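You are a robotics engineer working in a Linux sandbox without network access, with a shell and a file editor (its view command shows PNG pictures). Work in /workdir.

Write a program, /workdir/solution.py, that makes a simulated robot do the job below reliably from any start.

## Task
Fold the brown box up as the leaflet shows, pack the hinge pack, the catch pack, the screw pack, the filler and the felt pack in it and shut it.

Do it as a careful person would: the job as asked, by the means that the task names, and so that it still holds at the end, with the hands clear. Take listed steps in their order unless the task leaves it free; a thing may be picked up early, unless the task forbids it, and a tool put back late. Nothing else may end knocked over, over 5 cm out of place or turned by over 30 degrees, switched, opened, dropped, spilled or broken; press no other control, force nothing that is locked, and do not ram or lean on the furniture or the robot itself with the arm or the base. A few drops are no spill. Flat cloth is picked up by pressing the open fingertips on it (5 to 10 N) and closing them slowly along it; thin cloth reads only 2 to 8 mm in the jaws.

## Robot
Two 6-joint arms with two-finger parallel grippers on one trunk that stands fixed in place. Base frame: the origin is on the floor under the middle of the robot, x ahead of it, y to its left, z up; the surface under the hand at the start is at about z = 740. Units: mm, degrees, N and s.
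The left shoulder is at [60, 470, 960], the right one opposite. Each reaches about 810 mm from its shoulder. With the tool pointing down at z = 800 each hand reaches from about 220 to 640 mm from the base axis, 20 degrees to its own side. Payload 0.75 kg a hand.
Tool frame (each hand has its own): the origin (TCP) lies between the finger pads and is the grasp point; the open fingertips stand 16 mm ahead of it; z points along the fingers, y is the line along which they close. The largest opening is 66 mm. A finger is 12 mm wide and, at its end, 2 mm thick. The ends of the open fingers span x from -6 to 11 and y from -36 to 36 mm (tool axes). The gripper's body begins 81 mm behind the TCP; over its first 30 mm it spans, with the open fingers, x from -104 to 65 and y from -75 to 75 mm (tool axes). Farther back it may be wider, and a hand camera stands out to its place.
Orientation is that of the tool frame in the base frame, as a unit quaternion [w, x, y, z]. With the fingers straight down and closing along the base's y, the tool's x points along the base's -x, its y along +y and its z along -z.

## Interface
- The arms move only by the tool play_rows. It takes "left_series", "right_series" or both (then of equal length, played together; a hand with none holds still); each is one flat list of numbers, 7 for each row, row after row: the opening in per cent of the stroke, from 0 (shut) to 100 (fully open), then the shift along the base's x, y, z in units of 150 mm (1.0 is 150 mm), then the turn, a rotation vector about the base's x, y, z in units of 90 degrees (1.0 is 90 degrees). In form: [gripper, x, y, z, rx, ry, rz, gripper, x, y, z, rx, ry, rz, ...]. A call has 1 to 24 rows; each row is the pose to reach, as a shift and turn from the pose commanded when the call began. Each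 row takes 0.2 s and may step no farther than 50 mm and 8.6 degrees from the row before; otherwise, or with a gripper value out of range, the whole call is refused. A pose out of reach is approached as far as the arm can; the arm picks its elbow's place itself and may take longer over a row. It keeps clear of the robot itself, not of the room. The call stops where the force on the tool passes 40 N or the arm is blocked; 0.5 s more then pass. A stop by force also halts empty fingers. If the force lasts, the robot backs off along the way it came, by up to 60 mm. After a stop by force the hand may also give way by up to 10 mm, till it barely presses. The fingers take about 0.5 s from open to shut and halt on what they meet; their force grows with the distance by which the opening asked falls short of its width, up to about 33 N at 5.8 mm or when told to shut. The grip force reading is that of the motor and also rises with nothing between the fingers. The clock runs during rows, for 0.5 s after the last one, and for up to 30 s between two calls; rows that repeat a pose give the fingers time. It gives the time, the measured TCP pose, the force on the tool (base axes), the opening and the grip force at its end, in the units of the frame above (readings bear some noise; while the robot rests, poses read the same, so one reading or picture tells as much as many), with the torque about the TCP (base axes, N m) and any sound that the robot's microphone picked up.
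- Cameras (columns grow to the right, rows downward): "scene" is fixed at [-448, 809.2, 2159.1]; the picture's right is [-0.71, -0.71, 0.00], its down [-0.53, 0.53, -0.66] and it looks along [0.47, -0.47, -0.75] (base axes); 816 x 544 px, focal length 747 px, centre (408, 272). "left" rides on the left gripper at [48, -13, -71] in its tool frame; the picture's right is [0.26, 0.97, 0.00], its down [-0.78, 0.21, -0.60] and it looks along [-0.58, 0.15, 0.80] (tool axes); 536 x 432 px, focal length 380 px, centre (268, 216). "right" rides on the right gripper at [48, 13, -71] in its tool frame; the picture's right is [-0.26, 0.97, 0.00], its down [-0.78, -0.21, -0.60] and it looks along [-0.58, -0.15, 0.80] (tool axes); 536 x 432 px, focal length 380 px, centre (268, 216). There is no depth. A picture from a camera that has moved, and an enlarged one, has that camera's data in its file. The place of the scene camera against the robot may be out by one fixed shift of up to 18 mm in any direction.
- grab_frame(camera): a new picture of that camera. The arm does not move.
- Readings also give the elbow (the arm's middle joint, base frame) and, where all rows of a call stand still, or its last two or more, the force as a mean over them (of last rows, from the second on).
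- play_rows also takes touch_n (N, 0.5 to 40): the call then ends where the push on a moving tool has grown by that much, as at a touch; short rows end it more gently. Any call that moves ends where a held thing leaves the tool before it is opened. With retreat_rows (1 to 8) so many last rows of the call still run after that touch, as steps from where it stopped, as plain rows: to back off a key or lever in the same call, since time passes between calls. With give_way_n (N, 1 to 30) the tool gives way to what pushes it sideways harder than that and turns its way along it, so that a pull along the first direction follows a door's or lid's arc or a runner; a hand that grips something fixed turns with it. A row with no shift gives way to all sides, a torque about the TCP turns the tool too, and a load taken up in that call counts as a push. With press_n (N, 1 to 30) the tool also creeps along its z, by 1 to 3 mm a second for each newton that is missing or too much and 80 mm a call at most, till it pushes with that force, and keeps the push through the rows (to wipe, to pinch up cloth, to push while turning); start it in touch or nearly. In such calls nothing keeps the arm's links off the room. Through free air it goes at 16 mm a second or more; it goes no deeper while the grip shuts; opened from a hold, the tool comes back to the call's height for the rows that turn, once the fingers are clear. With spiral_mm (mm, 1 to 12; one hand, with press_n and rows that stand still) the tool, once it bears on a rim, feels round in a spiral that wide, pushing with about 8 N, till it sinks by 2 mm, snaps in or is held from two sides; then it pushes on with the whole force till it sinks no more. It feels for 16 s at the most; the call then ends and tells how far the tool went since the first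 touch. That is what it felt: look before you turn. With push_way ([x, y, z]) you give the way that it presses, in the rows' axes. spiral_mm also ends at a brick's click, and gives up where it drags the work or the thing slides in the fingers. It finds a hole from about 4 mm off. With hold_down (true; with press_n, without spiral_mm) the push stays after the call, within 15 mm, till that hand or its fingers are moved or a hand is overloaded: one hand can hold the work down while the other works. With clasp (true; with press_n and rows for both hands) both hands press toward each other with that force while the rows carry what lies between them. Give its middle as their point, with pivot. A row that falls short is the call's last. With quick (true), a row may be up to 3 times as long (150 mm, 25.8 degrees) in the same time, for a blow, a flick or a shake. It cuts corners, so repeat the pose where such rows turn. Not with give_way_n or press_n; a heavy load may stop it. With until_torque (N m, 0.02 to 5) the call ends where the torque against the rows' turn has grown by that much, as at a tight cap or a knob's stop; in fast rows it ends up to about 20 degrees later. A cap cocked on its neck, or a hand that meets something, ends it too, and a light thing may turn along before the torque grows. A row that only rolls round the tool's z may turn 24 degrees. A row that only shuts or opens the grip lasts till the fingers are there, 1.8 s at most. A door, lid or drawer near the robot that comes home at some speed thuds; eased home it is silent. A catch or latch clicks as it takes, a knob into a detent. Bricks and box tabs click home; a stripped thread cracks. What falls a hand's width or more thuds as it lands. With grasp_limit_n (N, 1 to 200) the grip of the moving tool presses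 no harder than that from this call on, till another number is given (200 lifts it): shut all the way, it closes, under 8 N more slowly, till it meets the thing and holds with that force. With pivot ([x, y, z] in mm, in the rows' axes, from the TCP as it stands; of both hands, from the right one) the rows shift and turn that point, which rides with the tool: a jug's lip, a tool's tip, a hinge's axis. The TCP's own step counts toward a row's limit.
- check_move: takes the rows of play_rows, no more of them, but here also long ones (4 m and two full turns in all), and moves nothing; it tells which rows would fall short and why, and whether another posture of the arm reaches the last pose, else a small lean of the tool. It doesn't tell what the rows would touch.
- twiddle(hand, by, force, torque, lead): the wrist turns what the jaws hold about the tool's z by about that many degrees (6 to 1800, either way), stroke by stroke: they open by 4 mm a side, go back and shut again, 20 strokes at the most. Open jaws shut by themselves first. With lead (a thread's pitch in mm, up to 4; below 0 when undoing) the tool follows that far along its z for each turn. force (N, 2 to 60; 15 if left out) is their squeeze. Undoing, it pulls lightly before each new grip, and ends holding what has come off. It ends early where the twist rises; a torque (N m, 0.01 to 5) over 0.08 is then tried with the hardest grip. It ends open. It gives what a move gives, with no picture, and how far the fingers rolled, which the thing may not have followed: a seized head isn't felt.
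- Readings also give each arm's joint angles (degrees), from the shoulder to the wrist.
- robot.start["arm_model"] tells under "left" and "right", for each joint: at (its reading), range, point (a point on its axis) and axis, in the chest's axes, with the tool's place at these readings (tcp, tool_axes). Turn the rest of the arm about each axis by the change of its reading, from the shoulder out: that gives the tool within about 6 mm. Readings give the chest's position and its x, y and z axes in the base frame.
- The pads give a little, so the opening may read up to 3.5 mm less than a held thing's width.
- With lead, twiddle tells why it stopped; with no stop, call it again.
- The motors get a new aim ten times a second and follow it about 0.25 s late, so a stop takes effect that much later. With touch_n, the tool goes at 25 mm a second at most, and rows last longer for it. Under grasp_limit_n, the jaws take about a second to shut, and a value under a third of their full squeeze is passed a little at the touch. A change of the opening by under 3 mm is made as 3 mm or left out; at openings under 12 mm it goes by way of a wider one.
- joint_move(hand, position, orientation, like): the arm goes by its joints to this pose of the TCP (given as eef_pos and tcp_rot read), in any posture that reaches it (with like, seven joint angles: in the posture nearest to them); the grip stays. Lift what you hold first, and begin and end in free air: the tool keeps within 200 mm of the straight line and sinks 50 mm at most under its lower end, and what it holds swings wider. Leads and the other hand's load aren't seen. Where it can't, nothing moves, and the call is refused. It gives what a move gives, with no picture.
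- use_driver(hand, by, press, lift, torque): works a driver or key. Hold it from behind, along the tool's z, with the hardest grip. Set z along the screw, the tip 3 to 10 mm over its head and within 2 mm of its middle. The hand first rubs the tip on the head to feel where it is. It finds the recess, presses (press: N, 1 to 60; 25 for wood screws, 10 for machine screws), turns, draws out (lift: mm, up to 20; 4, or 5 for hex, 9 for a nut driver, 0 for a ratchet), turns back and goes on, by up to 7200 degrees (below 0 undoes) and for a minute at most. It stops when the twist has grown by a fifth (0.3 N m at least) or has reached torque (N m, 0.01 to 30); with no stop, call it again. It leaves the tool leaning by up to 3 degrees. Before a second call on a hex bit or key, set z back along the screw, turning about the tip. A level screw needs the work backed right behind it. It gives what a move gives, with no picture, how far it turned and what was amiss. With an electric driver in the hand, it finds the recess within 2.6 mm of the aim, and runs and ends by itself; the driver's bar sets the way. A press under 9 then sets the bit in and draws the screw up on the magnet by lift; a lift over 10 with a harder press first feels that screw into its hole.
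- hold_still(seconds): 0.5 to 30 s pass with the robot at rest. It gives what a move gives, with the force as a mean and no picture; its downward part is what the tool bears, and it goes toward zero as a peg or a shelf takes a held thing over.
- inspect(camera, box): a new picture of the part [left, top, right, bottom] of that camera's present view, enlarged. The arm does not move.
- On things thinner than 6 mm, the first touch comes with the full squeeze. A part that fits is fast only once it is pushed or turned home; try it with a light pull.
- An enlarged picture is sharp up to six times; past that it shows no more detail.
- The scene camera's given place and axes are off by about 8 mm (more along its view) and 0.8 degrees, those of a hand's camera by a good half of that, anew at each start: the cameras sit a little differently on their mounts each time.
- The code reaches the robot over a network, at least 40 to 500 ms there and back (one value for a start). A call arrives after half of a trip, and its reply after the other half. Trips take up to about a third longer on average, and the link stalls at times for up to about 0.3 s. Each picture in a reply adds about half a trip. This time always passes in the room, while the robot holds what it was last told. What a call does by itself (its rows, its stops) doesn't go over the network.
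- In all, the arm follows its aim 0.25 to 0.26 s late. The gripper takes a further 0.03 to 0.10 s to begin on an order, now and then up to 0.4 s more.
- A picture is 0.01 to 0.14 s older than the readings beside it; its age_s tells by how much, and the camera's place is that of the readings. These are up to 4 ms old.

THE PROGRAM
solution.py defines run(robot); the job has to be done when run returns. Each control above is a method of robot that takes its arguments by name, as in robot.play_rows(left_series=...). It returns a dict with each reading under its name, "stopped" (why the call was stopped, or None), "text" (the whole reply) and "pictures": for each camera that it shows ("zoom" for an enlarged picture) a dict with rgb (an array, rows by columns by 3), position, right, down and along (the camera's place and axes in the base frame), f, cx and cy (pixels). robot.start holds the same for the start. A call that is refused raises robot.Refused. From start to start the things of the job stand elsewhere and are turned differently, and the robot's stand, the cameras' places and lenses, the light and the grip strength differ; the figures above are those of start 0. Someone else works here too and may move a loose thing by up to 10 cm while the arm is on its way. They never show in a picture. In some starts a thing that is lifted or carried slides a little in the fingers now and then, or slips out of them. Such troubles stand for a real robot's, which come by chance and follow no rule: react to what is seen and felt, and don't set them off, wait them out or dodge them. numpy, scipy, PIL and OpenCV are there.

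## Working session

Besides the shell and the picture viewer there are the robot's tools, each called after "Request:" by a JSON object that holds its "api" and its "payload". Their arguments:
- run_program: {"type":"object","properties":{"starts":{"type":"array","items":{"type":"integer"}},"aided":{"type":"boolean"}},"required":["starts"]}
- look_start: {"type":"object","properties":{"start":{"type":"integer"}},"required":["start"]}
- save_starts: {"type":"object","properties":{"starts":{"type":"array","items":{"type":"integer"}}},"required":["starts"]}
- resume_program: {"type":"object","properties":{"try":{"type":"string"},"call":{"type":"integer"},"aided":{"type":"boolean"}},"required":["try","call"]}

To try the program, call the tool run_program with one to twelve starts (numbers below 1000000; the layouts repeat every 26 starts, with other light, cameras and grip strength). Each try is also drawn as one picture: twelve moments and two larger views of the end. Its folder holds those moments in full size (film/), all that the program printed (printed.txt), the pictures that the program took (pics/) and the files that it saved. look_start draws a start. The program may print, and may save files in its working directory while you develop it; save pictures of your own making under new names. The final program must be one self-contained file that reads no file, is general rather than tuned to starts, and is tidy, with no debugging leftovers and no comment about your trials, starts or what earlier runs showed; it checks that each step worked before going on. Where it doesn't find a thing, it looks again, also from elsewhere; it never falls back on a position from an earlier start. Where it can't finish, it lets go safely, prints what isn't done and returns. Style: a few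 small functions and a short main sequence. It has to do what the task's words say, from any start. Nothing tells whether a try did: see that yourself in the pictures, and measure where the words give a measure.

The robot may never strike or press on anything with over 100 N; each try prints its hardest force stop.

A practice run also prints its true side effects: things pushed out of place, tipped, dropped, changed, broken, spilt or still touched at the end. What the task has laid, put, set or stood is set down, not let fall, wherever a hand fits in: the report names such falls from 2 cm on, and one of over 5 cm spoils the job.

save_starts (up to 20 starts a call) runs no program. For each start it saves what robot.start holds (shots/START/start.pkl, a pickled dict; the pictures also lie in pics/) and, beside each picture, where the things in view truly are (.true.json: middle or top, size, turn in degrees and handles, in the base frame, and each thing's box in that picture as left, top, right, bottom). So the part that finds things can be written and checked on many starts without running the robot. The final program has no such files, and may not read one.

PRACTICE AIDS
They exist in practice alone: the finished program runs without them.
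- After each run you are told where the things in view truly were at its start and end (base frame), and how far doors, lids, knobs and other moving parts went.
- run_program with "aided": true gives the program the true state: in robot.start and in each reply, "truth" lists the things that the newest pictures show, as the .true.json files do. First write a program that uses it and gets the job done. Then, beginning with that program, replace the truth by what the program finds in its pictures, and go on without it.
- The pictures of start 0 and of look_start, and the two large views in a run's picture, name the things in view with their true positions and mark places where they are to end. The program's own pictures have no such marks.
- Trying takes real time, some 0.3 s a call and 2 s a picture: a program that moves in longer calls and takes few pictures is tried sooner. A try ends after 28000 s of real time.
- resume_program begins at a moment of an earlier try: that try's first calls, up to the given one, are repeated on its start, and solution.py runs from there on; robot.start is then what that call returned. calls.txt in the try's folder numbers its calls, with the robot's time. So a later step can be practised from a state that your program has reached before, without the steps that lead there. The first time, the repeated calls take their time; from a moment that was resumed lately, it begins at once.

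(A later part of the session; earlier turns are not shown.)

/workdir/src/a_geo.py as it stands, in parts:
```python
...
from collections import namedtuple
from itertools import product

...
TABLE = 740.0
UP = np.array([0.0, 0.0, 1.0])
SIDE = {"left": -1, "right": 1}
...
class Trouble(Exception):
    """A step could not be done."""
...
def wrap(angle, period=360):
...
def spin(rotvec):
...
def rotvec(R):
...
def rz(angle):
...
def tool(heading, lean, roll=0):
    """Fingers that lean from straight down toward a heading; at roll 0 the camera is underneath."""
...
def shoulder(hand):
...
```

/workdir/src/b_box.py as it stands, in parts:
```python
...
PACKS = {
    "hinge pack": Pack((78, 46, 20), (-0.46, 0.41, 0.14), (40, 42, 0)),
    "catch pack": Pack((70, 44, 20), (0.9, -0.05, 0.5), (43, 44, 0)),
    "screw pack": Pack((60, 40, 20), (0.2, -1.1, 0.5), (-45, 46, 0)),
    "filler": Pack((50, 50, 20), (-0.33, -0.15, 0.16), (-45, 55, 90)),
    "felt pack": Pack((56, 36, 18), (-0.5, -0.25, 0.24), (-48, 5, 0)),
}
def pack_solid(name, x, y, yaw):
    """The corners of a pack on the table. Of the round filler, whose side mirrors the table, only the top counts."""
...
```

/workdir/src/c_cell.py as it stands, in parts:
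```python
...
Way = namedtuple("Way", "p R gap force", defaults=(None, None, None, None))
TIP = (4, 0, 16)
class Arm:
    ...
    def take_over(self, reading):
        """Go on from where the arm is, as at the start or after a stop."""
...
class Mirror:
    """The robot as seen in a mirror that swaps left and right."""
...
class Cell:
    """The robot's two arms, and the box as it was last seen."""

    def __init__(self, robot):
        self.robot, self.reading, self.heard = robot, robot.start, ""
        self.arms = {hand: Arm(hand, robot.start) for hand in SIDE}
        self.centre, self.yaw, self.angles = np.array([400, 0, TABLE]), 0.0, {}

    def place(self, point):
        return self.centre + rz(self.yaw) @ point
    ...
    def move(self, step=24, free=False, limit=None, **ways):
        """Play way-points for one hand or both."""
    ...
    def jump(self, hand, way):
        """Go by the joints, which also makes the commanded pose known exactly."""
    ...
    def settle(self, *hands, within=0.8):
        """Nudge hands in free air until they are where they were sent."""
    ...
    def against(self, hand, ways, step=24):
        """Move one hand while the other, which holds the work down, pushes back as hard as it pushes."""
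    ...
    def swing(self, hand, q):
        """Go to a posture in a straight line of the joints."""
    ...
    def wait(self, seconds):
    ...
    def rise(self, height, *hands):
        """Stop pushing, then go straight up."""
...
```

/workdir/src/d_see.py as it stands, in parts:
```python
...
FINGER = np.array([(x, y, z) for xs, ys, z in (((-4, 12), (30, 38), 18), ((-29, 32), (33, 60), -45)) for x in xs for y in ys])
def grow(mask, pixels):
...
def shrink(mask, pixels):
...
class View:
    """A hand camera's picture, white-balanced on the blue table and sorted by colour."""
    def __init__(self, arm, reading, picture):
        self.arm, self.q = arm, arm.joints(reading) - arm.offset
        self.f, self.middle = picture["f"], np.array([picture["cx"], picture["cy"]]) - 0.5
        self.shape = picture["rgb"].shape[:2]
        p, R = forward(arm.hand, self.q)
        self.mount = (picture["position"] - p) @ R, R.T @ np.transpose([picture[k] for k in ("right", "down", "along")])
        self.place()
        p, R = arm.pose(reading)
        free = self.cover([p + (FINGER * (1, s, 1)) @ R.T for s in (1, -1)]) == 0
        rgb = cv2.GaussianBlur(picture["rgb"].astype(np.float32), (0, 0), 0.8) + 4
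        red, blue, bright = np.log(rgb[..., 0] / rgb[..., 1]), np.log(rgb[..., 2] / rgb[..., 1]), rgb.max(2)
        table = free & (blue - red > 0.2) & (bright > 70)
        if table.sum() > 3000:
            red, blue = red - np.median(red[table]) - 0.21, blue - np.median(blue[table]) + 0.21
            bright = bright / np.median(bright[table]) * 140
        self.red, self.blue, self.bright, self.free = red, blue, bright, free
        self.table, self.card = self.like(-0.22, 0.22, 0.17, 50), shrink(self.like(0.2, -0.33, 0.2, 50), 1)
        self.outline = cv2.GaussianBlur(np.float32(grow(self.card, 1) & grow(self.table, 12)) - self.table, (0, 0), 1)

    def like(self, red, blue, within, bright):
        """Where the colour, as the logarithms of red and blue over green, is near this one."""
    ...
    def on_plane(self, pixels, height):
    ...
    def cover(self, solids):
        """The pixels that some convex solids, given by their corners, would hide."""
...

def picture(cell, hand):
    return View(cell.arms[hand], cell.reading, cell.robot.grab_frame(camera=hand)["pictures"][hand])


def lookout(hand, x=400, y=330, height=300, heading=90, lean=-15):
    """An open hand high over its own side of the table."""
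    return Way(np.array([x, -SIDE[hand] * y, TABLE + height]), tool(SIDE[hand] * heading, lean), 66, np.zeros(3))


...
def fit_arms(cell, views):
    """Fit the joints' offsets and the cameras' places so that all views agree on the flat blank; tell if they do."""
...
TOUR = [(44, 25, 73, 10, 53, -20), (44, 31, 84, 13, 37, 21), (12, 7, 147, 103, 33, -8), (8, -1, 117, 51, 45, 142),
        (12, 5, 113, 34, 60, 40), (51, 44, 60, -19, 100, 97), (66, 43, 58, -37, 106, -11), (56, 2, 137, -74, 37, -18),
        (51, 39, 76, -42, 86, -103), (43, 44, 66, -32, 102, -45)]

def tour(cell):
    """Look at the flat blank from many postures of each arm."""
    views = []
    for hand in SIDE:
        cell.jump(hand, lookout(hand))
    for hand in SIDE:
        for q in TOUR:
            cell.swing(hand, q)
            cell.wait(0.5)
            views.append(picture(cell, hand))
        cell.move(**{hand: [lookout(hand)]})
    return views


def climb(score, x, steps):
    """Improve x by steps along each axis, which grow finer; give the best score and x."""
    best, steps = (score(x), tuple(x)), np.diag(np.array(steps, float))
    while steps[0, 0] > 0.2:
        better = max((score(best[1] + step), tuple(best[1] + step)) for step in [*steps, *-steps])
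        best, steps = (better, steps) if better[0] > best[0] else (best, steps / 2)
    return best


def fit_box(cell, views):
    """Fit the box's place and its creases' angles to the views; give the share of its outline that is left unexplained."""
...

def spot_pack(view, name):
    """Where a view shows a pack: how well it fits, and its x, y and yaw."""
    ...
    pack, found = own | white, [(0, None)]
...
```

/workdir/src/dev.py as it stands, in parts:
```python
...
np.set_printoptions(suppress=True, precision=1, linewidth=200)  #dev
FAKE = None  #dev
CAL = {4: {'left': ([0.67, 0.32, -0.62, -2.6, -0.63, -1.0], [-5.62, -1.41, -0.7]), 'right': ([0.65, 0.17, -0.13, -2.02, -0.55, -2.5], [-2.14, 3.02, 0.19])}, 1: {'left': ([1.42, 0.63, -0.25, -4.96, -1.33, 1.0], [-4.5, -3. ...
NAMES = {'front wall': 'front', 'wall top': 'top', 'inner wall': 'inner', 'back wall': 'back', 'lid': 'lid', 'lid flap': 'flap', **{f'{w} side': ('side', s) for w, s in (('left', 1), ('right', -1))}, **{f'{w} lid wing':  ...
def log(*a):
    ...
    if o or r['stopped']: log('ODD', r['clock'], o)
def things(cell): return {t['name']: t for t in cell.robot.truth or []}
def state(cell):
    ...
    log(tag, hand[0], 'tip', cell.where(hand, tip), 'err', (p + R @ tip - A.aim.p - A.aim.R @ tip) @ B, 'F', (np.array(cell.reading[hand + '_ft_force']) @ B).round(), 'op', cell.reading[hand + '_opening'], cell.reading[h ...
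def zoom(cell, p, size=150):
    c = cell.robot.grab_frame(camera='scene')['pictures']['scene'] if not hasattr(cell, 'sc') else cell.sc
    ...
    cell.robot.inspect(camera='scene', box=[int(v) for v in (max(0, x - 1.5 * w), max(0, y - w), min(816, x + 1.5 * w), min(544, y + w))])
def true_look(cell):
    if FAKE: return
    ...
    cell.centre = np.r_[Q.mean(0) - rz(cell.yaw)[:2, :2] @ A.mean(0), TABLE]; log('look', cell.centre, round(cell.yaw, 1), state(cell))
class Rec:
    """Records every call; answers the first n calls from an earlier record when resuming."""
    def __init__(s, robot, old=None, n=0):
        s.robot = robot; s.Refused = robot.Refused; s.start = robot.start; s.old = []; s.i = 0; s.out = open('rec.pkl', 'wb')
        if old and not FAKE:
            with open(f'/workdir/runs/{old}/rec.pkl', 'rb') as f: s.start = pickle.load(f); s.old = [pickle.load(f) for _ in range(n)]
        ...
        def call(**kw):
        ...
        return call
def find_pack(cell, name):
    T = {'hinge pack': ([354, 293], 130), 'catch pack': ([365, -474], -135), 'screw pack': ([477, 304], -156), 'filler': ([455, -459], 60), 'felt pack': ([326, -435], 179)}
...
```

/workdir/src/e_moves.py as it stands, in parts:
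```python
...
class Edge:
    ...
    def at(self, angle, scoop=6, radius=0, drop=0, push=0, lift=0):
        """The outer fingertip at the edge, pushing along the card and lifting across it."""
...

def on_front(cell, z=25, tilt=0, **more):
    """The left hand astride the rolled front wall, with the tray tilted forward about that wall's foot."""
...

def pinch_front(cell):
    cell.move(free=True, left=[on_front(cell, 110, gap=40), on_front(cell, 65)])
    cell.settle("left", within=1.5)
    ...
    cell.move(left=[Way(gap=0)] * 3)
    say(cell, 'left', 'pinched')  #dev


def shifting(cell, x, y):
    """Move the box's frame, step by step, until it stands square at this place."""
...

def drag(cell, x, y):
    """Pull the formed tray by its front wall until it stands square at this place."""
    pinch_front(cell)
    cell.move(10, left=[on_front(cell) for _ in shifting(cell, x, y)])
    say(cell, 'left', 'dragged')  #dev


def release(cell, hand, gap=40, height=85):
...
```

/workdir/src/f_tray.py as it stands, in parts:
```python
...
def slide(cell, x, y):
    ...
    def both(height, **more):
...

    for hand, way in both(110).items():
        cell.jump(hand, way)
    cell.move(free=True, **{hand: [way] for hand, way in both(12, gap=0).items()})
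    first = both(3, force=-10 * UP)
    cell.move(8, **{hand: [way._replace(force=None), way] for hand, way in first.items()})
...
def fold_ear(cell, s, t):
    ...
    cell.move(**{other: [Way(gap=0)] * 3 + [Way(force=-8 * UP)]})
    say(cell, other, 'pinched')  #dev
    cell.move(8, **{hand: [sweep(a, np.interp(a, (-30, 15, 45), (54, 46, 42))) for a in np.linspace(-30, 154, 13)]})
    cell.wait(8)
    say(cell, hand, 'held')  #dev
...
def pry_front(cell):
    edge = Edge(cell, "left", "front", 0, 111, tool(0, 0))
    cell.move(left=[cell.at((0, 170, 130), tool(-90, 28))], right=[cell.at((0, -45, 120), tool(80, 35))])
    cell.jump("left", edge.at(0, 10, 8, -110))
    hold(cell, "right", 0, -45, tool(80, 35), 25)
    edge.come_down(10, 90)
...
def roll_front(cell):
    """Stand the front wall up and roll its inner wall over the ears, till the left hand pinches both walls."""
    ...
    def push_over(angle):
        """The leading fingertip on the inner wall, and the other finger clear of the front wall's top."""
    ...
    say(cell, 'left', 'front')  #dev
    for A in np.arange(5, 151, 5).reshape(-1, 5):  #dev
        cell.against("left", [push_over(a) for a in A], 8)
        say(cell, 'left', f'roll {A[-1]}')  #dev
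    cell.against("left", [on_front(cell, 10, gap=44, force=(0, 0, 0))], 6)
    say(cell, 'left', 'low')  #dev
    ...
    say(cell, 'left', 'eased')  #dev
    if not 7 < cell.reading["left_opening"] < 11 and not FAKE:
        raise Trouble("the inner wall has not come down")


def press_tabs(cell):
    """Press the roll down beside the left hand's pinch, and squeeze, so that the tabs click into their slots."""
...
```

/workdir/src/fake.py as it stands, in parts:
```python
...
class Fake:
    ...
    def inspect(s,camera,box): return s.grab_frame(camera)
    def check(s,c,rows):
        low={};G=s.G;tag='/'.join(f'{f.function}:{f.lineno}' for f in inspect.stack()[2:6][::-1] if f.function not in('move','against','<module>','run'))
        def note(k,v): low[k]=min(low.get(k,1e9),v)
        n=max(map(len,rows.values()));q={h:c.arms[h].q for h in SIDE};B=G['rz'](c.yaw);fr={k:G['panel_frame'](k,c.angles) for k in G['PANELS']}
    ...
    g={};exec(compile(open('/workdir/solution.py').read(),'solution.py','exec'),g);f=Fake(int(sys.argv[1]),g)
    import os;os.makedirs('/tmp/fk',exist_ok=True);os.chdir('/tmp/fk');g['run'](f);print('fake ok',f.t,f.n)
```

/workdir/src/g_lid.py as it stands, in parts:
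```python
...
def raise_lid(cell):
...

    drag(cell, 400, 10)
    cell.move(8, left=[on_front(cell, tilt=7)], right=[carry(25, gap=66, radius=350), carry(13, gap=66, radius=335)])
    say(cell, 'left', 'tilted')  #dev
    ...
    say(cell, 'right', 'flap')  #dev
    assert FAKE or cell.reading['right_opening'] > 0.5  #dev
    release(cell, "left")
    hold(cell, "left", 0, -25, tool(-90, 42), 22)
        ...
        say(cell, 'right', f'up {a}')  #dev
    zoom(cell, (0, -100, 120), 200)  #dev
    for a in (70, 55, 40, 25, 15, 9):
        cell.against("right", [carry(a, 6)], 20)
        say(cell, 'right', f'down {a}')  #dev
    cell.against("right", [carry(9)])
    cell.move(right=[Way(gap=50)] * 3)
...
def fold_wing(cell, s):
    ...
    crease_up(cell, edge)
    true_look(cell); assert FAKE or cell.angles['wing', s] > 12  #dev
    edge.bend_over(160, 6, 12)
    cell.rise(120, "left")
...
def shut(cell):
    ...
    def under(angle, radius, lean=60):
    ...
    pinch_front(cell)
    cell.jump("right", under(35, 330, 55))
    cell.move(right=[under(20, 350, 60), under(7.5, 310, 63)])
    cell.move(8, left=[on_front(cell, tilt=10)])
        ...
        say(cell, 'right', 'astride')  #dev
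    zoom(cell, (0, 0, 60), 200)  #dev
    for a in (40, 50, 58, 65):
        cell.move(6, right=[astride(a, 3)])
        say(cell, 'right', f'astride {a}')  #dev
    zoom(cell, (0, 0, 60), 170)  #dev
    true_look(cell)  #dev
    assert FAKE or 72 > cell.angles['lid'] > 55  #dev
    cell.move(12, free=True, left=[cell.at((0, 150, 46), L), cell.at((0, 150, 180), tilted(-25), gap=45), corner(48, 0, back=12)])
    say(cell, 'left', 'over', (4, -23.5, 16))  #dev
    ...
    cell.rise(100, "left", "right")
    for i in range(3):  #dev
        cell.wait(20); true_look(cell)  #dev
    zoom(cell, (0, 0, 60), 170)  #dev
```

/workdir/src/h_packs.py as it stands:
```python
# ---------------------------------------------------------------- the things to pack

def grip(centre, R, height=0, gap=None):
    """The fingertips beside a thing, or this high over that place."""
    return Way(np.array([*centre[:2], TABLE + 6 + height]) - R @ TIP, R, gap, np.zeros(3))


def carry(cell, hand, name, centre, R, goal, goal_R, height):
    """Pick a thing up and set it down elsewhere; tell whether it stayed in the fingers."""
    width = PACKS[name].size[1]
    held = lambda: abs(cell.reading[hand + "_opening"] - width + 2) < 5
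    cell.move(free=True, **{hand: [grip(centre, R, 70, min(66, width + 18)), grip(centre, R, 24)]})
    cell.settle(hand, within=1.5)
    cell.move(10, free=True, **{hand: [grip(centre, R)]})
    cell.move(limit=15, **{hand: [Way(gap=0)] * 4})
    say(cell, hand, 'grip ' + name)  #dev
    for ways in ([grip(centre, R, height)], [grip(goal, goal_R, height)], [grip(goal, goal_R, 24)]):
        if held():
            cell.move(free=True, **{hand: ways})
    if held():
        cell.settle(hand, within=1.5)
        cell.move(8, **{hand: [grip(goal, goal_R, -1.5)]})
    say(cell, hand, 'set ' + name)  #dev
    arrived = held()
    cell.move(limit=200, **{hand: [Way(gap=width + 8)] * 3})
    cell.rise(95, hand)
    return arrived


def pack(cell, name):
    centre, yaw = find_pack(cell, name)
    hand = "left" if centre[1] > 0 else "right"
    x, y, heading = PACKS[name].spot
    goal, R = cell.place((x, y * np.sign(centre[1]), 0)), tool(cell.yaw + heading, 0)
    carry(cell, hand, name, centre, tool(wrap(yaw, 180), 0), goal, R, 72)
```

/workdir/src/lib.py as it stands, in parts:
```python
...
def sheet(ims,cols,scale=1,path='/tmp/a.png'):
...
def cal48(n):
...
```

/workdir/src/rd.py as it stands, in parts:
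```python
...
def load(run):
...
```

```bash
cd /workdir/src; python3 - <<'E'
s=open('b_box.py').read()
for a,b in (("(40, 42, 0)","(44, 41, 0)"),("(43, 44, 0)","(52, 38, 90)"),("(-45, 46, 0)","(-48, 45, 0)"),("(-45, 55, 90)","(-4, 46, 0)"),("(-48, 5, 0)","(-56, 12, 90)")): s=s.replace(a,b)
open('b_box.py','w').write(s)

s=open('d_see.py').read()
s=s.replace('''def picture(cell, hand):
    return View(''','''def picture(cell, hand):
    cell.wait(0.5)
    return View(''')
s=s.replace("def lookout(hand, x=400, y=330, height=300, heading=90, lean=-15):","def lookout(hand, x=400, y=330, height=310, heading=90, lean=-5):")
a=s.index('def tour');b=s.index('def climb')
s=s[:a]+'''def survey(cell):
    """Look at the flat blank from many postures of each arm, to find it and to calibrate the arms on it."""
    for hand in SIDE:
        cell.jump(hand, lookout(hand))
    for turn in (0, 6, -6):
        views = []
        for hand in SIDE:
            for q in TOUR:
                cell.swing(hand, np.add(q, (turn, 0, 0, 0, 0, 0)))
                views.append(picture(cell, hand))
            cell.move(**{hand: [lookout(hand)]})
        if fit_arms(cell, views):
            for arm in cell.arms.values(): log('cal', arm.offset, arm.shift, arm.lens)  #dev
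            return
    raise Trouble("the flat blank is not to be seen")


'''+s[b:]
a=s.index('def spot_pack')
s=s[:a]+'''def withdraw(cell, **where):
    """Both hands go up and back to their lookouts."""
    raised = {hand: Way(np.r_[arm.aim.p[:2], max(arm.aim.p[2], TABLE + 130)]) for hand, arm in cell.arms.items()}
    cell.move(45, **{hand: [raised[hand], lookout(hand, **where)] for hand in SIDE})


def look(cell, expected=()):
    """See where the box is and how its creases stand; what cannot be seen is taken to be as expected."""
    centre, yaw, angles = cell.centre, cell.yaw, {**cell.angles, **dict(expected)}
    for where in ({}, {"y": 260, "lean": -15}, {"x": 330, "y": 300, "heading": 60, "lean": -10}):
        withdraw(cell, **where)
        cell.centre, cell.yaw, cell.angles = centre, yaw, dict(angles)
        unexplained = fit_box(cell, [picture(cell, hand) for hand in SIDE])
        seen(cell, unexplained)  #dev
        if unexplained < 0.3:
            return
    raise Trouble("the box is not to be made out")


def spot_pack(view, name):
    """The x, y and yaw of a pack that a view shows whole, or None."""
    own, white = view.like(*PACKS[name].colour, 35), view.like(0, -0.05, 0.17, 60)
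    ground = grow(shrink((view.table | view.card) & ~own, 1), 1)
    evidence = cv2.GaussianBlur(np.float32(own | white) - ground, (0, 0), 1)
    score = lambda pose: (evidence * view.cover([pack_solid(name, *pose)])).sum()
    _, _, stats, middles = cv2.connectedComponentsWithStats(np.uint8(shrink(own, 1) & grow(white & (view.bright > 120), 12)))
    best, found = 0.8, None
    for k in np.argsort(-stats[1:, cv2.CC_STAT_AREA])[:6] + 1:
        seed = view.on_plane(middles[[k]], 18)[0]
        if np.linalg.norm(seed - view.eye) < 650:
            pose = max(climb(score, (*seed[:2], yaw), (8, 8, 20)) for yaw in (0, 60, 120))[1]
            inside = view.cover([pack_solid(name, *pose)]) > 0
            around = grow(inside, int(np.sqrt(inside.sum()) / 8) + 1) & view.free
            whole = inside.any() and not (inside[[0, -1]].any() or inside[:, [0, -1]].any())
            if whole and own[inside].mean() > 0.08 and white[inside].mean() > 0.15:
                fit = (inside & view.free & ~ground).sum() / (inside | around & ~ground).sum()
                best, found = (fit, np.array(pose)) if fit > best else (best, found)
    return found
'''
open('d_see.py','w').write(s)

s=open('c_cell.py').read()
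s=s.replace("self.centre, self.yaw, self.angles = np.array([400, 0, TABLE]), 0.0, {}","self.centre, self.yaw, self.angles, self.packs = np.array([400, 0, TABLE]), 0.0, {}, {}")
s=s.replace("The robot's two arms, and the box as it was last seen.","The robot's two arms, and the box and the packs as they were last seen.")
open('c_cell.py','w').write(s)

open('h_packs.py','w').write('''# ---------------------------------------------------------------- the things to pack

SCANS = [(330, 420, 330, 0, 0), (470, 400, 300, 0, 0), (330, 300, 300, 0, -20), (330, 440, 260, -50, -10),
         (400, 190, 260, 90, -15), (450, 390, 280, 40, 10)]


def grip(pose, R, height=0, gap=None):
    """The fingertips beside a thing, or this high over that place."""
    return Way(np.array([*pose[:2], TABLE + 7 + height]) - R @ TIP, R, gap, np.zeros(3))


def hover(pose, R):
    """From here the hand's camera sees the place to grip."""
    return Way(grip(pose, R).p + R @ (28, 0, -110), R, 66, np.zeros(3))


def hand_for(pose):
    return "left" if pose[1] > 0 else "right"


def ways_to_grip(name, pose):
    """The orientations in which a pack can be gripped, best first, each with its lean."""
    hand, options = hand_for(pose), []
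    wanted = 30 if pose[0] > 530 and abs(pose[1]) < 400 else 0
    for heading, askew, lean, tilt in product(range(0, 360, 15) if name == "filler" else (pose[2], pose[2] + 180),
                                              (0, -12, 12, -24, 24), (0, 15, 25, 35), (0, -8, 8)):
        R = rz(heading + askew) @ spin([tilt, 0, 0]) @ tool(0, lean)
        wrists = [way.p - 200 * R[:, 2] - shoulder(hand) for way in (grip(pose, R), hover(pose, R))]
        if np.linalg.norm(wrists, axis=1).max() < 585 and abs(wrap(heading + askew)) <= 110:
            options.append((abs(lean - wanted) + 2 * abs(askew) + 3 * abs(tilt) + abs(wrap(heading)) / 20, lean, R))
    return [option[1:] for option in sorted(options, key=lambda option: option[0])]


def scan(cell, names):
    """Look over the table from one place after another until these packs have been seen."""
    missing = set(names)
    for where in SCANS:
        cell.move(45, **{hand: [lookout(hand, *where)] for hand in SIDE})
        for view in [picture(cell, hand) for hand in SIDE]:
            for name in sorted(missing):
                pose = spot_pack(view, name)
                if pose is not None:
                    cell.packs[name] = pose
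                    missing.remove(name)
                    seen_pack(cell, name)  #dev
        if not missing:
            return
    raise Trouble("not to be found: " + ", ".join(sorted(missing)))


def close_in(cell, name):
    """Hover over a pack until it is seen to lie where it was thought to; give the hand, its lean and orientation."""
    for _ in range(5):
        pose = cell.packs[name]
        hand, ways = hand_for(pose), ways_to_grip(name, pose)
        if not ways:
            raise Trouble(f"the {name} is out of reach")
        cell.move(40, **{hand: [hover(pose, ways[0][1])]})
        now = spot_pack(picture(cell, hand), name)
        if now is None:
            scan(cell, [name])
            continue
        cell.packs[name] = now
        seen_pack(cell, name)  #dev
        if np.linalg.norm(now[:2] - pose[:2]) < 12 and (name == "filler" or abs(wrap(now[2] - pose[2], 180)) < 6):
            return hand, *ways[0]
    raise Trouble(f"the {name} does not lie still")


def carry(cell, hand, name, R, goal, goal_R, height):
    """Pick a pack up and set it down elsewhere."""
    pose, width = cell.packs[name], PACKS[name].size[1]
    cell.move(free=True, **{hand: [grip(pose, R, 40), grip(pose, R, 22)]})
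    cell.settle(hand, within=1.5)
    cell.move(10, free=True, **{hand: [grip(pose, R)]})
    for step, ways in ((24, [Way(gap=0)] * 5), (15, [grip(pose, R, height)]), (24, [grip(goal, goal_R, height)]),
                       (15, [grip(goal, goal_R, 26)]), (8, [grip(goal, goal_R, goal[2] - 1.5)])):
        cell.move(step, free=step > 8, limit=18, **{hand: ways})
        say(cell, hand, 'carry ' + name, truth=False)  #dev
        if abs(cell.reading[hand + "_opening"] - width + 2) > 5:
            raise Trouble(f"the {name} is not in the fingers")
    cell.move(limit=200, **{hand: [Way(gap=width + 7)] * 4})
    cell.rise(100, hand)
    cell.packs[name] = np.array([*goal[:2], rotvec(goal_R @ R.T)[2] + pose[2]])


def handy(name, pose):
    """Whether a pack lies clear of the folding and can be gripped from straight above."""
    return (pose[1] > 340 or pose[1] < -452) and np.linalg.norm(pose[:2] - shoulder(hand_for(pose))[:2]) < 560


def set_aside(cell, name):
    """Move a pack to a free place on its own side of the table."""
    hand, lean, R = close_in(cell, name)
    others = np.array([pose[:2] for other, pose in cell.packs.items() if other != name])
    spots = product(range(345, 561, 5), (380, 410)) if hand == "left" else product(range(345, 601, 5), (-480, -510))
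    spot = max(spots, key=lambda spot: min(np.linalg.norm(others - spot, axis=1).min(), 95) - abs(spot[0] - 450) / 50 - abs(spot[1]) / 20)
    carry(cell, hand, name, R, (*spot, 0), tool(0, lean), 34)


def packed(cell, name):
    return np.abs((cell.packs[name][:2] - cell.centre[:2]) @ rz(cell.yaw)[:2, :2]).max() < 80


def pack(cell, name):
    hand, lean, R = close_in(cell, name)
    x, y, heading = PACKS[name].spot
    goal = cell.place((x, -SIDE[hand] * y, 3)) - TABLE * UP
    if not packed(cell, name):
        carry(cell, hand, name, R, goal, tool(cell.yaw + SIDE[hand] * heading, lean), 66)
''')

s=open('dev.py').read()
a=s.index('def things');b=s.index('def zoom');c=s.index('class Rec');d=s.index('def find_pack')
s=s[:s.index('CAL =')]+s[s.index('NAMES ='):a]+'''REC = None
def things(cell): return {t['name']: t for t in REC and REC.truth or []}
def short(k): return k if isinstance(k, str) else k[0] + ''.join('+-'[v < 0] for v in k[1:])
def state(cell):
    T = things(cell); b = T.get('brown box', {})
    return f"{b.get('centre', [0, 0])[:2]} {b.get('yaw')} t{b.get('tilt')} " + ' '.join(f"{short(NAMES[n[10:]])}={t['now']:.0f}" for n, t in T.items() if abs(t.get('now', 0)) > .5)
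def say(cell, hand, tag='', tip=(4, 0, 16), truth=True):
    A = cell.arms[hand]; p, R = A.pose(cell.reading); B = rz(cell.yaw)
    log(REC.i, tag, hand[0], 'tip', cell.where(hand, tip), 'err', (p + R @ tip - A.aim.p - A.aim.R @ tip) @ B, 'F', (np.array(cell.reading[hand + '_ft_force']) @ B).round(), 'op', cell.reading[hand + '_opening'], cell.reading[hand + '_finger_force'], state(cell) if truth else '')
def seen(cell, u):
    log(REC.i, 'LOOK', round(cell.reading['clock']), round(u, 2), cell.centre[:2], round(cell.yaw, 1), ' '.join(f'{short(k)}={a:.0f}' for k, a in cell.angles.items() if abs(a) > 4), '| true', state(cell))
def seen_pack(cell, name):
    t = things(cell).get(name, {}); log(REC.i, 'pack', name, cell.packs[name], t.get('centre'), t.get('yaw'), t.get('tilt'))
'''+s[b:s.index('def true_look')]+s[c:d]
s=s.replace('''    def __init__(s, robot, old=None, n=0):
''','''    def __init__(s, robot, old=None, n=0):
        global REC; REC = s
''')
open('dev.py','w').write(s)
E
cat > i_main.py <<'E'
# ---------------------------------------------------------------- the job

def let_go(cell):
    """Open the fingers and lift both hands away from wherever they are."""
    for gap, height in ((14, 0), (14, 90)):
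        for arm in cell.arms.values():
            arm.take_over(cell.reading)
        with suppress(Trouble):
            cell.move(12, limit=200, **{hand: [Way(arm.aim.p + height * UP, gap=min(cell.reading[hand + "_opening"] + gap, 66)), Way()]
                                        for hand, arm in cell.arms.items()})
    for hand in SIDE:
        cell.jump(hand, lookout(hand))


def attempt(cell, what, action, *arguments, done=lambda: True, expect=None, places=(None,) * 3):
    """Try a step, with the box at one place after another, until it is seen to have worked."""
    for place in places:
        if place:
            bring(cell, *place)
        log(REC.i, 'STEP', what)  #dev
        try:
            action(cell, *arguments)
            worked = True
        except (Trouble, cell.robot.Refused) as trouble:
            print(f"While trying to {what}: {trouble}")
            log(REC.i, 'TROUBLE', what, trouble)  #dev
            let_go(cell)
            worked = False
        if expect is not None:
            look(cell, expect if worked else {})
        if worked and done():
            return
    raise Trouble(f"could not {what}")


def bring(cell, x, y):
    there = lambda: abs(cell.centre[0] - x) < 5 and abs(cell.centre[1] - y) < 15 and abs(cell.yaw) < 2.5
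    if not there():
        action = move_tray if cell.angles.get("front", 0) > 70 else slide
        attempt(cell, "move the box", action, x, y, done=there, expect={}, places=(None,) * 6)


def fold(cell, name, action, arguments, angle, low, high, places):
    done = lambda: low <= cell.angles[name] <= high
    attempt(cell, f"fold the {name}", action, *arguments, done=done, expect={name: angle}, places=places)


def make_room(cell):
    scan(cell, PACKS)
    for name in sorted(PACKS, key=lambda name: cell.packs[name][0]):
        if not handy(name, cell.packs[name]):
            attempt(cell, f"move the {name} aside", set_aside, name)
    look(cell)


def fold_tray(cell):
    here = [(406, -5)] * 3
    fold(cell, ("side", -1), fold_side, [-1], 88, 78, 104, [(406, -5), (392, -5), (418, -5), (380, -5)])
    fold(cell, ("side", 1), fold_side, [1], 88, 78, 104, here)
    for s, t in ((1, -1), (-1, -1), (-1, 1), (1, 1)):
        fold(cell, ("ear", s, t), fold_ear, [s, t], 88, 55, 150, here)
    attempt(cell, "roll the front wall", fold_front, expect={"front": 90, "top": 90, "inner": 90}, places=here)


def fold_lid(cell):
    attempt(cell, "raise the lid", raise_lid, expect={}, places=[(400, 10)] * 3)
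    for s in (-1, 1):
        fold(cell, ("wing", s), fold_wing, [s], 98, 84, 120, [(395, 145), (383, 145), (407, 145)])
    fold(cell, "flap", fold_flap, [], 60, 44, 85, [(395, 145)] * 3)


def fill(cell):
    bring(cell, 400, 0)
    for name in PACKS:
        attempt(cell, f"pack the {name}", pack, name, expect={}, places=(None,) * 4)


def close(cell):
    attempt(cell, "shut the box", shut, done=lambda: cell.angles["lid"] > 82, places=[(400, 0)] * 3,
            expect={"back": 90, "lid": 90, "flap": 90})


def run(robot):
    robot = Rec(robot, *RESUME)  #dev
    cell = Cell(robot)
    stages = [make_room, fold_tray, fold_lid, fill, close]
    try:
        survey(cell)
        if abs(wrap(cell.yaw)) > 90:
            cell = Cell(Mirror(robot, cell.reading))
            survey(cell)
        while stages:
            stages[0](cell)
            stages.pop(0)
    except (Trouble, robot.Refused) as trouble:
        with suppress(Trouble, robot.Refused):
            let_go(cell)
        print(f"Stopped: {trouble}. Not done: " + ", ".join(stage.__name__.replace("_", " ") for stage in stages))
        log('STOPPED', trouble)  #dev
E
sed -i 's/^from itertools import product/from contextlib import suppress\nfrom itertools import product/' a_geo.py; sed -i 's/^FAKE = None  #dev/FAKE = None; RESUME = ()  #dev/' dev.py; sed -i 's/h_packs/h_packs i_main/' lib.py; df -h /workdir | tail -1
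cat > /tmp/c6.py <<'E'
exec(open('/workdir/src/lib.py').read())
O=[]
for n in (0,2,3,5,7,9,12,15):
    cell,P,T=cal48(n)
    for i,v in enumerate(views(cell,P[20:])):
        for k,(c,yaw) in T.items():
            t=time.time();p=spot_pack(v,k);m=v.cover([pack_solid(k,*c,yaw)])>0
            vis=m.sum()>50 and v.free[m].mean()>.95 and not(m[[0,-1]].any() or m[:,[0,-1]].any()) and np.linalg.norm([*c,750]-v.eye)<650
            O.append((n,i,k,vis,0,None if p is None else np.r_[p[:2]-c,wrap(p[2]-yaw,180)*(k!='filler')],np.linalg.norm([*c,750]-v.eye),time.time()-t))
pickle.dump(O,open('/tmp/c6.pkl','wb'))
E
python3 /tmp/c6.py; python3 /tmp/c7.py
```

```text
/dev/vda        252G  2.8G   79G   4% /
time 0.24712802221377692 1.4531371593475342
hinge pack 23 q [0. 0. 0.] err [2.46 6.07 7.21] [0.53 0.75 1.37] false [] missed [(5, 8, 408), (9, 8, 419)]
catch pack 30 q [0. 0. 0.] err [2.44 4.34 4.8 ] [0.37 0.86 1.  ] false [] missed []
screw pack 45 q [0. 0. 0.] err [2.81 4.05 4.51] [0.98 1.82 3.69] false [] missed []
filler 47 q [0. 0. 0.] err [3.33 5.2  5.65] [0. 0. 0.] false [0] missed [(3, 16, 458), (7, 22, 503), (15, 17, 357)]
felt pack 42 q [0. 0. 0.] err [3.27 4.6  5.61] [0.62 0.93 1.44] false [] missed []
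```

```bash
cd /workdir/src; cat > /tmp/c8.py <<'E'
exec(open('/workdir/src/lib.py').read())
O=pickle.load(open('/tmp/c6.pkl','rb'));I=[]
cases=[o for o in O if (o[3] and o[5] is None) or (o[5] is not None and np.hypot(*o[5][:2])>12)]
for n,i,k,vis,_,e,*_ in cases:
    cell,P,T=cal48(n);v=views(cell,[P[20+i]])[0];c=np.r_[T[k][0]+(0 if e is None else e[:2]),750];s=(c-v.eye)@v.axes;u=(v.middle+v.f*s[:2]/s[2]).astype(int)
    own,white=v.like(*PACKS[k].colour,35),v.like(0,-.05,.17,60);ground=grow(shrink((v.table|v.card)&~own,1),1)
    cl=np.zeros((*v.shape,3),np.uint8);cl[ground]=0,0,200;cl[white]=150;cl[white&(v.bright>120)]=255;cl[own]=255,0,0
    f=lambda im:cv2.getRectSubPix(im,(120,120),(float(u[0]),float(u[1])))
    I.append(np.vstack([f(P[20+i][2]['rgb']),f(cl)]));print(n,i,k,e)
sheet([cv2.resize(i,None,fx=2,fy=2,interpolation=0) for i in I],len(I))
E
python3 /tmp/c8.py
```

```text
3 16 filler None
5 8 hinge pack None
7 22 filler None
9 8 hinge pack None
15 7 filler [ 49.62 101.11  -0.  ]
15 17 filler None
```

View /tmp/a.png

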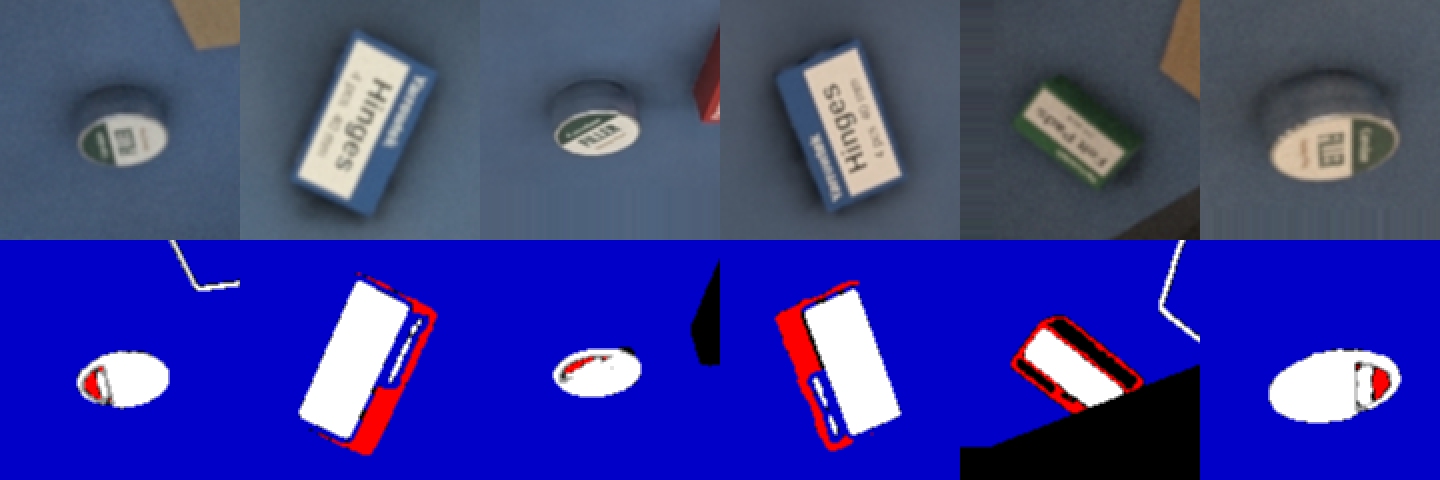

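```bash
cd /workdir/src; python3 - <<'E'
s=open('d_see.py').read()
a=s.index('def spot_pack')
s=s[:a]+'''def spot_pack(view, name):
    """The x, y and yaw of a pack that a view shows whole, or None."""
    own, white = view.like(*PACKS[name].colour, 35), view.like(0, -0.05, 0.17, 60)
    body = shrink(grow(own | white, 4), 4)
    ground = (view.table | grow(view.card, 1)) & ~body
    evidence = cv2.GaussianBlur(np.float32(body) - ground, (0, 0), 1)
    score = lambda pose: (evidence * view.cover([pack_solid(name, *pose)])).sum()
    labels = grow(shrink(white & (view.bright > 120), 2), 10)
    _, _, stats, middles = cv2.connectedComponentsWithStats(np.uint8(grow(own & labels, 2)))
    best, found = 0.84, None
    for k in np.argsort(-stats[1:, cv2.CC_STAT_AREA])[:6] + 1:
        seed = view.on_plane(middles[[k]], 18)[0]
        if np.linalg.norm(seed - view.eye) < 650:
            pose = max(climb(score, (*seed[:2], yaw), (8, 8, 20)) for yaw in (0, 60, 120))[1]
            inside = view.cover([pack_solid(name, *pose)]) > 0
            around = grow(inside, int(np.sqrt(inside.sum()) / 8) + 1)
            whole = inside.any() and view.free[grow(inside, 2)].all()
            if whole and own[inside].mean() > 0.03 and white[inside].mean() > 0.15:
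                fit = (inside & ~ground).sum() / (inside | around & ~ground & view.free).sum()
                FITS.append((fit, pose))  #dev
                best, found = (fit, np.array(pose)) if fit > best else (best, found)
    return found
'''
s=s.replace("""        free = self.cover([p + (FINGER * (1, s, 1)) @ R.T for s in (1, -1)]) == 0
""","""        free = self.cover([p + (FINGER * (1, s, 1)) @ R.T for s in (1, -1)]) == 0
        free[[0, -1]] = free[:, [0, -1]] = False
""")
open('d_see.py','w').write(s)
E
sed -i 's/^FAKE = None; RESUME = ()/FAKE = None; RESUME = (); FITS = []/' dev.py
sed -i 's/t=time.time();p=spot_pack(v,k);/t=time.time();FITS.clear();spot_pack(v,k);q,p=max(FITS,default=(0,None));p=p and np.array(p);/; s/(n,i,k,vis,0,/(n,i,k,vis,q,/; s/v.free\[m\].mean()>.95/v.free[grow(m,6)].all()/' /tmp/c6.py; python3 /tmp/c6.py; python3 /tmp/c7.py
```

```text
time 0.12393296336134275 1.112989902496338
hinge pack 23 q [0.89 0.92 0.94] err [2.89 6.07 7.6 ] [0.7  1.32 2.  ] false [] missed []
catch pack 25 q [0.87 0.9  0.94] err [2.39 4.18 4.6 ] [0.37 0.85 0.97] false [] missed []
screw pack 42 q [0.83 0.88 0.92] err [2.94 4.02 4.22] [1.16 2.42 4.06] false [] missed []
filler 46 q [0.89 0.92 0.97] err [3.26 5.15 6.47] [0. 0. 0.] false [0.78 0.76 0.74 0.74 0.74] missed []
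felt pack 37 q [0.93 0.95 0.97] err [3.28 5.2  5.58] [0.57 1.43 1.69] false [0.75 0.75 0.75 0.75 0.75] missed []
```

```bash
cd /workdir/src; sed -i 's/best, found = 0.84, None/best, found = 0.81, None/' d_see.py; python3 - <<'E'
s=open('e_moves.py').read()
s=s.replace('''def drag(cell, x, y):
    """Pull the formed tray by its front wall until it stands square at this place."""
    pinch_front(cell)
    cell.move(10, left=[on_front(cell) for _ in shifting(cell, x, y)])
    say(cell, 'left', 'dragged')  #dev
''','''def drag(cell, x, y):
    """Pull the formed tray by its front wall until it stands square at this place."""
    pinch_front(cell)
    cell.move(10, left=[on_front(cell) for _ in shifting(cell, x, y)])
    say(cell, 'left', 'dragged')  #dev
    release(cell, "left")
''')
s=s.replace('''    say(cell, 'left', 'pinched')  #dev
''','''    say(cell, 'left', 'pinched')  #dev
    check_grip(cell, "left", 5, 13, "the front wall")
''')
s=s.replace('''def on_front(''','''def check_grip(cell, hand, low, high, what):
    if FAKE: return  #dev
    if not low < cell.reading[hand + "_opening"] < high:
        raise Trouble(f"{what} is not between the fingers")


def on_front(''')
open('e_moves.py','w').write(s)

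s=open('h_packs.py').read()
s=s.replace('''        if abs(cell.reading[hand + "_opening"] - width + 2) > 5:
            raise Trouble(f"the {name} is not in the fingers")
''','''        check_grip(cell, hand, width - 7, width + 4, "the " + name)
''')
open('h_packs.py','w').write(s)

s=open('f_tray.py').read()
s=s.replace('''    for hand, way in both(110).items():
        cell.jump(hand, way)
    cell.move(free=True, **{hand: [way] for hand, way in both(12, gap=0).items()})
''','''    cell.move(free=True, **{hand: [both(110, gap=0)[hand], both(12)[hand]] for hand in SIDE})
''')
s=s.replace('''    say(cell, other, 'pinched')  #dev
''','''    say(cell, other, 'pinched')  #dev
    check_grip(cell, other, 0.5, 6, "the side wall")
''')
s=s.replace('''    cell.move(left=[cell.at((0, 170, 130), tool(-90, 28))], right=[cell.at((0, -45, 120), tool(80, 35))])
    cell.jump("left", edge.at(0, 10, 8, -110))
''','''    cell.move(left=[edge.at(0, 10, 8, -110)], right=[cell.at((0, -45, 120), tool(80, 35))])
''')
s=s.replace('''    if not 7 < cell.reading["left_opening"] < 11 and not FAKE:
        raise Trouble("the inner wall has not come down")
''','''    check_grip(cell, "left", 7, 11, "the rolled wall")
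''')
s=s.replace('''    for A in np.arange(5, 151, 5).reshape(-1, 5):  #dev
        cell.against("left", [push_over(a) for a in A], 8)
        say(cell, 'left', f'roll {A[-1]}')  #dev
''','''    for angles in np.arange(5, 151, 5).reshape(-1, 5):
        cell.against("left", [push_over(a) for a in angles], 8)
        say(cell, 'left', f'roll {angles[-1]}')  #dev
''')
s+='''

def fold_front(cell):
    cell.heard = ""
    pry_front(cell)
    roll_front(cell)
    press_tabs(cell)
    log('heard', cell.heard)  #dev
'''
open('f_tray.py','w').write(s)

s=open('g_lid.py').read()
s=s.replace("    drag(cell, 400, 10)\n","    pinch_front(cell)\n")
s=s.replace("    assert FAKE or cell.reading['right_opening'] > 0.5  #dev\n",'    check_grip(cell, "right", 0.5, 8, "the lid\'s flap")\n')
s=s.replace("    zoom(cell, (0, -100, 120), 200)  #dev\n","").replace("for a in (70, 55, 40, 25, 15, 9):","for a in (70, 55, 40, 25, 15, 12):").replace("[carry(9)]","[carry(12)]")
s=s.replace("    true_look(cell); assert FAKE or cell.angles['wing', s] > 12  #dev\n","")
s=s.replace("""    zoom(cell, (0, 0, 60), 170)  #dev
    true_look(cell)  #dev
    assert FAKE or 72 > cell.angles['lid'] > 55  #dev
""","").replace("    zoom(cell, (0, 0, 60), 200)  #dev\n","")
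s=s.replace("""    for i in range(3):  #dev
        cell.wait(20); true_look(cell)  #dev
    zoom(cell, (0, 0, 60), 170)  #dev
""","")
s=s.replace('''    cell.jump("right", under(35, 330, 55))
''','''    cell.move(right=[under(35, 330, 55)])
''')
open('g_lid.py','w').write(s)
s=open('i_main.py').read().replace('move_tray','drag');open('i_main.py','w').write(s)

s=open('fake.py').read()
s=s.replace("    import os;","""    T={t['name']:t for t in f.start['truth']};mir=[1]
    def fit_arms(cell,V):
        m=-1 if isinstance(cell.robot,g['Mirror']) else 1;mir[0]=m;b=T['brown box'];cell.centre=np.array([b['centre'][0],m*b['centre'][1],740]);cell.yaw=g['wrap'](b['yaw']-180 if m>0 else -b['yaw']);f.cell=cell;return True
    def spot(view,name):
        t=T[name];return f.cell.packs.get(name,np.array([t['centre'][0],mir[0]*t['centre'][1],mir[0]*t['yaw']]))
    g.update(fit_arms=fit_arms,spot_pack=spot,fit_box=lambda c,V:0,picture=lambda c,h:c.wait(.5))
    import os;""")
s=s.replace("def check(s,c,rows):\n","def check(s,c,rows):\n        if len(sys.argv)>2 and not any(f.function in sys.argv[2:] for f in inspect.stack()): return\n")
s=s.replace("'<module>','run')","'<module>','run','attempt','fold','<listcomp>')")
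open('fake.py','w').write(s)
E
cat > all.sh <<'E'
#!/bin/bash
cd /workdir/src; ./mk.sh a_geo b_box dev c_cell d_see e_moves f_tray g_lid h_packs i_main "$@"
E
chmod +x all.sh; ./all.sh; time python3 fake.py 1 | cut -c1-200
```

```text
89 bring:1203/slide:805 {'r sing': 5}
90 bring:1203/slide:807 {'r sing': 4}
91 bring:1203/slide:810 {'r sing': 6}
131 fold_side:822/crease_up:747/come_down:715 {'r joints': 7}
132 fold_side:822/crease_up:747/come_down:716/settle:434 {'r joints': 7}
133 fold_side:822/crease_up:747/come_down:716/settle:434 {'r joints': 7}
134 fold_side:822/crease_up:747/come_down:716/settle:434 {'r joints': 7}
135 crease_up:748/pry:721 {'r joints': 6}
140 fold_side:824/hold:681 {"l rail ('side', -1)": 6}
141 fold_side:826/bend_over:731 {"l rail ('side', -1)": 6, 'r joints': 6}
142 fold_side:826/bend_over:732 {"l rail ('side', -1)": 6, 'r joints': 8}
143 fold_side:826/bend_over:735 {"l rail ('side', -1)": 6}
144 fold_side:826/bend_over:736 {"l rail ('side', -1)": 6}
145 fold_side:826/bend_over:740 {"l rail ('side', -1)": 6}
146 fold_side:826/bend_over:740 {"l rail ('side', -1)": 6}
147 fold_side:826/bend_over:740 {"l rail ('side', -1)": 6}
148 fold_side:826/bend_over:740 {"l rail ('side', -1)": 6}
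149 fold_side:826/bend_over:740 {"l rail ('side', -1)": 6}
150 fold_side:826/bend_over:740 {"l rail ('side', -1)": 6}
151 fold_side:826/bend_over:740 {"l rail ('side', -1)": 6}
152 fold_side:826/bend_over:741 {"l rail ('side', -1)": 6}
154 fold_side:827/rise:450 {"l rail ('side', -1)": 6}
159 fold_tray:1224/fold_ear:847 {"l cam ('ear', 1, 1)": 7}
160 fold_ear:848/settle:434 {"l cam ('ear', 1, 1)": 7}
161 fold_ear:848/settle:434 {"l cam ('ear', 1, 1)": 7}
162 fold_ear:848/settle:434 {"l cam ('ear', 1, 1)": 7}
163 fold_tray:1224/fold_ear:849 {"l cam ('ear', 1, 1)": 7}
168 fold_tray:1224/fold_ear:856 {"l cam ('ear', 1, 1)": 7}
169 fold_tray:1224/fold_ear:857 {"l cam ('ear', 1, 1)": 8}
170 fold_ear:858/rise:450 {"l cam ('ear', 1, 1)": 8}
175 fold_tray:1224/fold_ear:847 {'r rail platform': 3}
177 fold_tray:1224/fold_ear:852 {'r rail platform': 7}
181 fold_tray:1224/fold_ear:856 {"l cam ('ear', -1, 1)": 7}
182 fold_tray:1224/fold_ear:857 {"l cam ('ear', -1, 1)": 7}
183 fold_ear:858/rise:450 {"l cam ('ear', -1, 1)": 7}
188 fold_tray:1224/fold_ear:847 {'l rail platform': 3}
190 fold_tray:1224/fold_ear:852 {'l rail platform': 7}
238 fold_tray:1225/fold_front:929/press_tabs:913 {'hands': 3}
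239 fold_front:929/press_tabs:914/settle:434 {'hands': 3}
240 fold_front:929/press_tabs:914/settle:434 {'hands': 3}
241 fold_front:929/press_tabs:914/settle:434 {'hands': 3}
242 fold_tray:1225/fold_front:929/press_tabs:915 {'hands': 4}
243 fold_tray:1225/fold_front:929/press_tabs:918 {'hands': 6}
244 fold_tray:1225/fold_front:929/press_tabs:918 {'hands': 6}
245 fold_tray:1225/fold_front:929/press_tabs:918 {'hands': 6}
246 fold_tray:1225/fold_front:929/press_tabs:920 {'hands': 6}
247 fold_tray:1225/fold_front:929/press_tabs:921 {'hands': 1}
277 fold_lid:1229/raise_lid:955/hold:679 {'l cam top': 6, 'l cam inner': 6}
278 fold_lid:1229/raise_lid:955/hold:681 {'l cam top': 5, 'l cam inner': 5}
279 fold_lid:1229/raise_lid:957 {'l cam top': 7, 'l cam inner': 5}
280 fold_lid:1229/raise_lid:957 {'l cam top': 7, 'l cam inner': 5}
281 fold_lid:1229/raise_lid:957 {'l cam top': 7, 'l cam inner': 5}
282 fold_lid:1229/raise_lid:957 {'l cam top': 7, 'l cam inner': 5}
283 fold_lid:1229/raise_lid:957 {'l cam top': 7, 'l cam inner': 5}
284 fold_lid:1229/raise_lid:957 {'l cam top': 7, 'l cam inner': 5}
285 fold_lid:1229/raise_lid:957 {'l cam top': 7, 'l cam inner': 5}
286 fold_lid:1229/raise_lid:957 {'l cam top': 7, 'l cam inner': 5}
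287 fold_lid:1229/raise_lid:957 {'l cam top': 7, 'l cam inner': 5}
288 fold_lid:1229/raise_lid:957 {'l cam top': 7, 'l cam inner': 5}
289 fold_lid:1229/raise_lid:960 {'l cam top': 7, 'l cam inner': 5}
290 fold_lid:1229/raise_lid:960 {'l cam top': 7, 'l cam inner': 5}
291 fold_lid:1229/raise_lid:960 {'l cam top': 7, 'l cam inner': 5}
292 fold_lid:1229/raise_lid:960 {'l cam top': 7, 'l cam inner': 5}
293 fold_lid:1229/raise_lid:960 {'l cam top': 7, 'l cam inner': 5}
294 fold_lid:1229/raise_lid:960 {'l cam top': 7, 'l cam inner': 5}
295 fold_lid:1229/raise_lid:962 {'l cam top': 7, 'l cam inner': 5}
304 fold_lid:1229/raise_lid:973/rise:450 {'l cam top': 7, 'l cam inner': 5}
386 fold_flap:990/bend_over:736 {'hands': 3}
387 fold_flap:990/bend_over:740 {'hands': 3}
388 fold_flap:990/bend_over:740 {'hands': 3}
389 fold_flap:990/bend_over:741 {'hands': 4}
425 fill:1238/pack:1161/carry:1130 {'r reach': 7}
427 fill:1238/pack:1161/carry:1130 {'r joints': 6}
428 fill:1238/pack:1161/carry:1133 {'r joints': 6}
429 pack:1161/carry:1134/rise:450 {'r joints': 6, 'r reach': 5}
430 fill:1238/look:636/withdraw:629 {'r joints': 7, 'r reach': 4}
fake ok 1054.399999999999 524
real	1m37.805s
user	1m37.662s
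sys	0m0.284s
```

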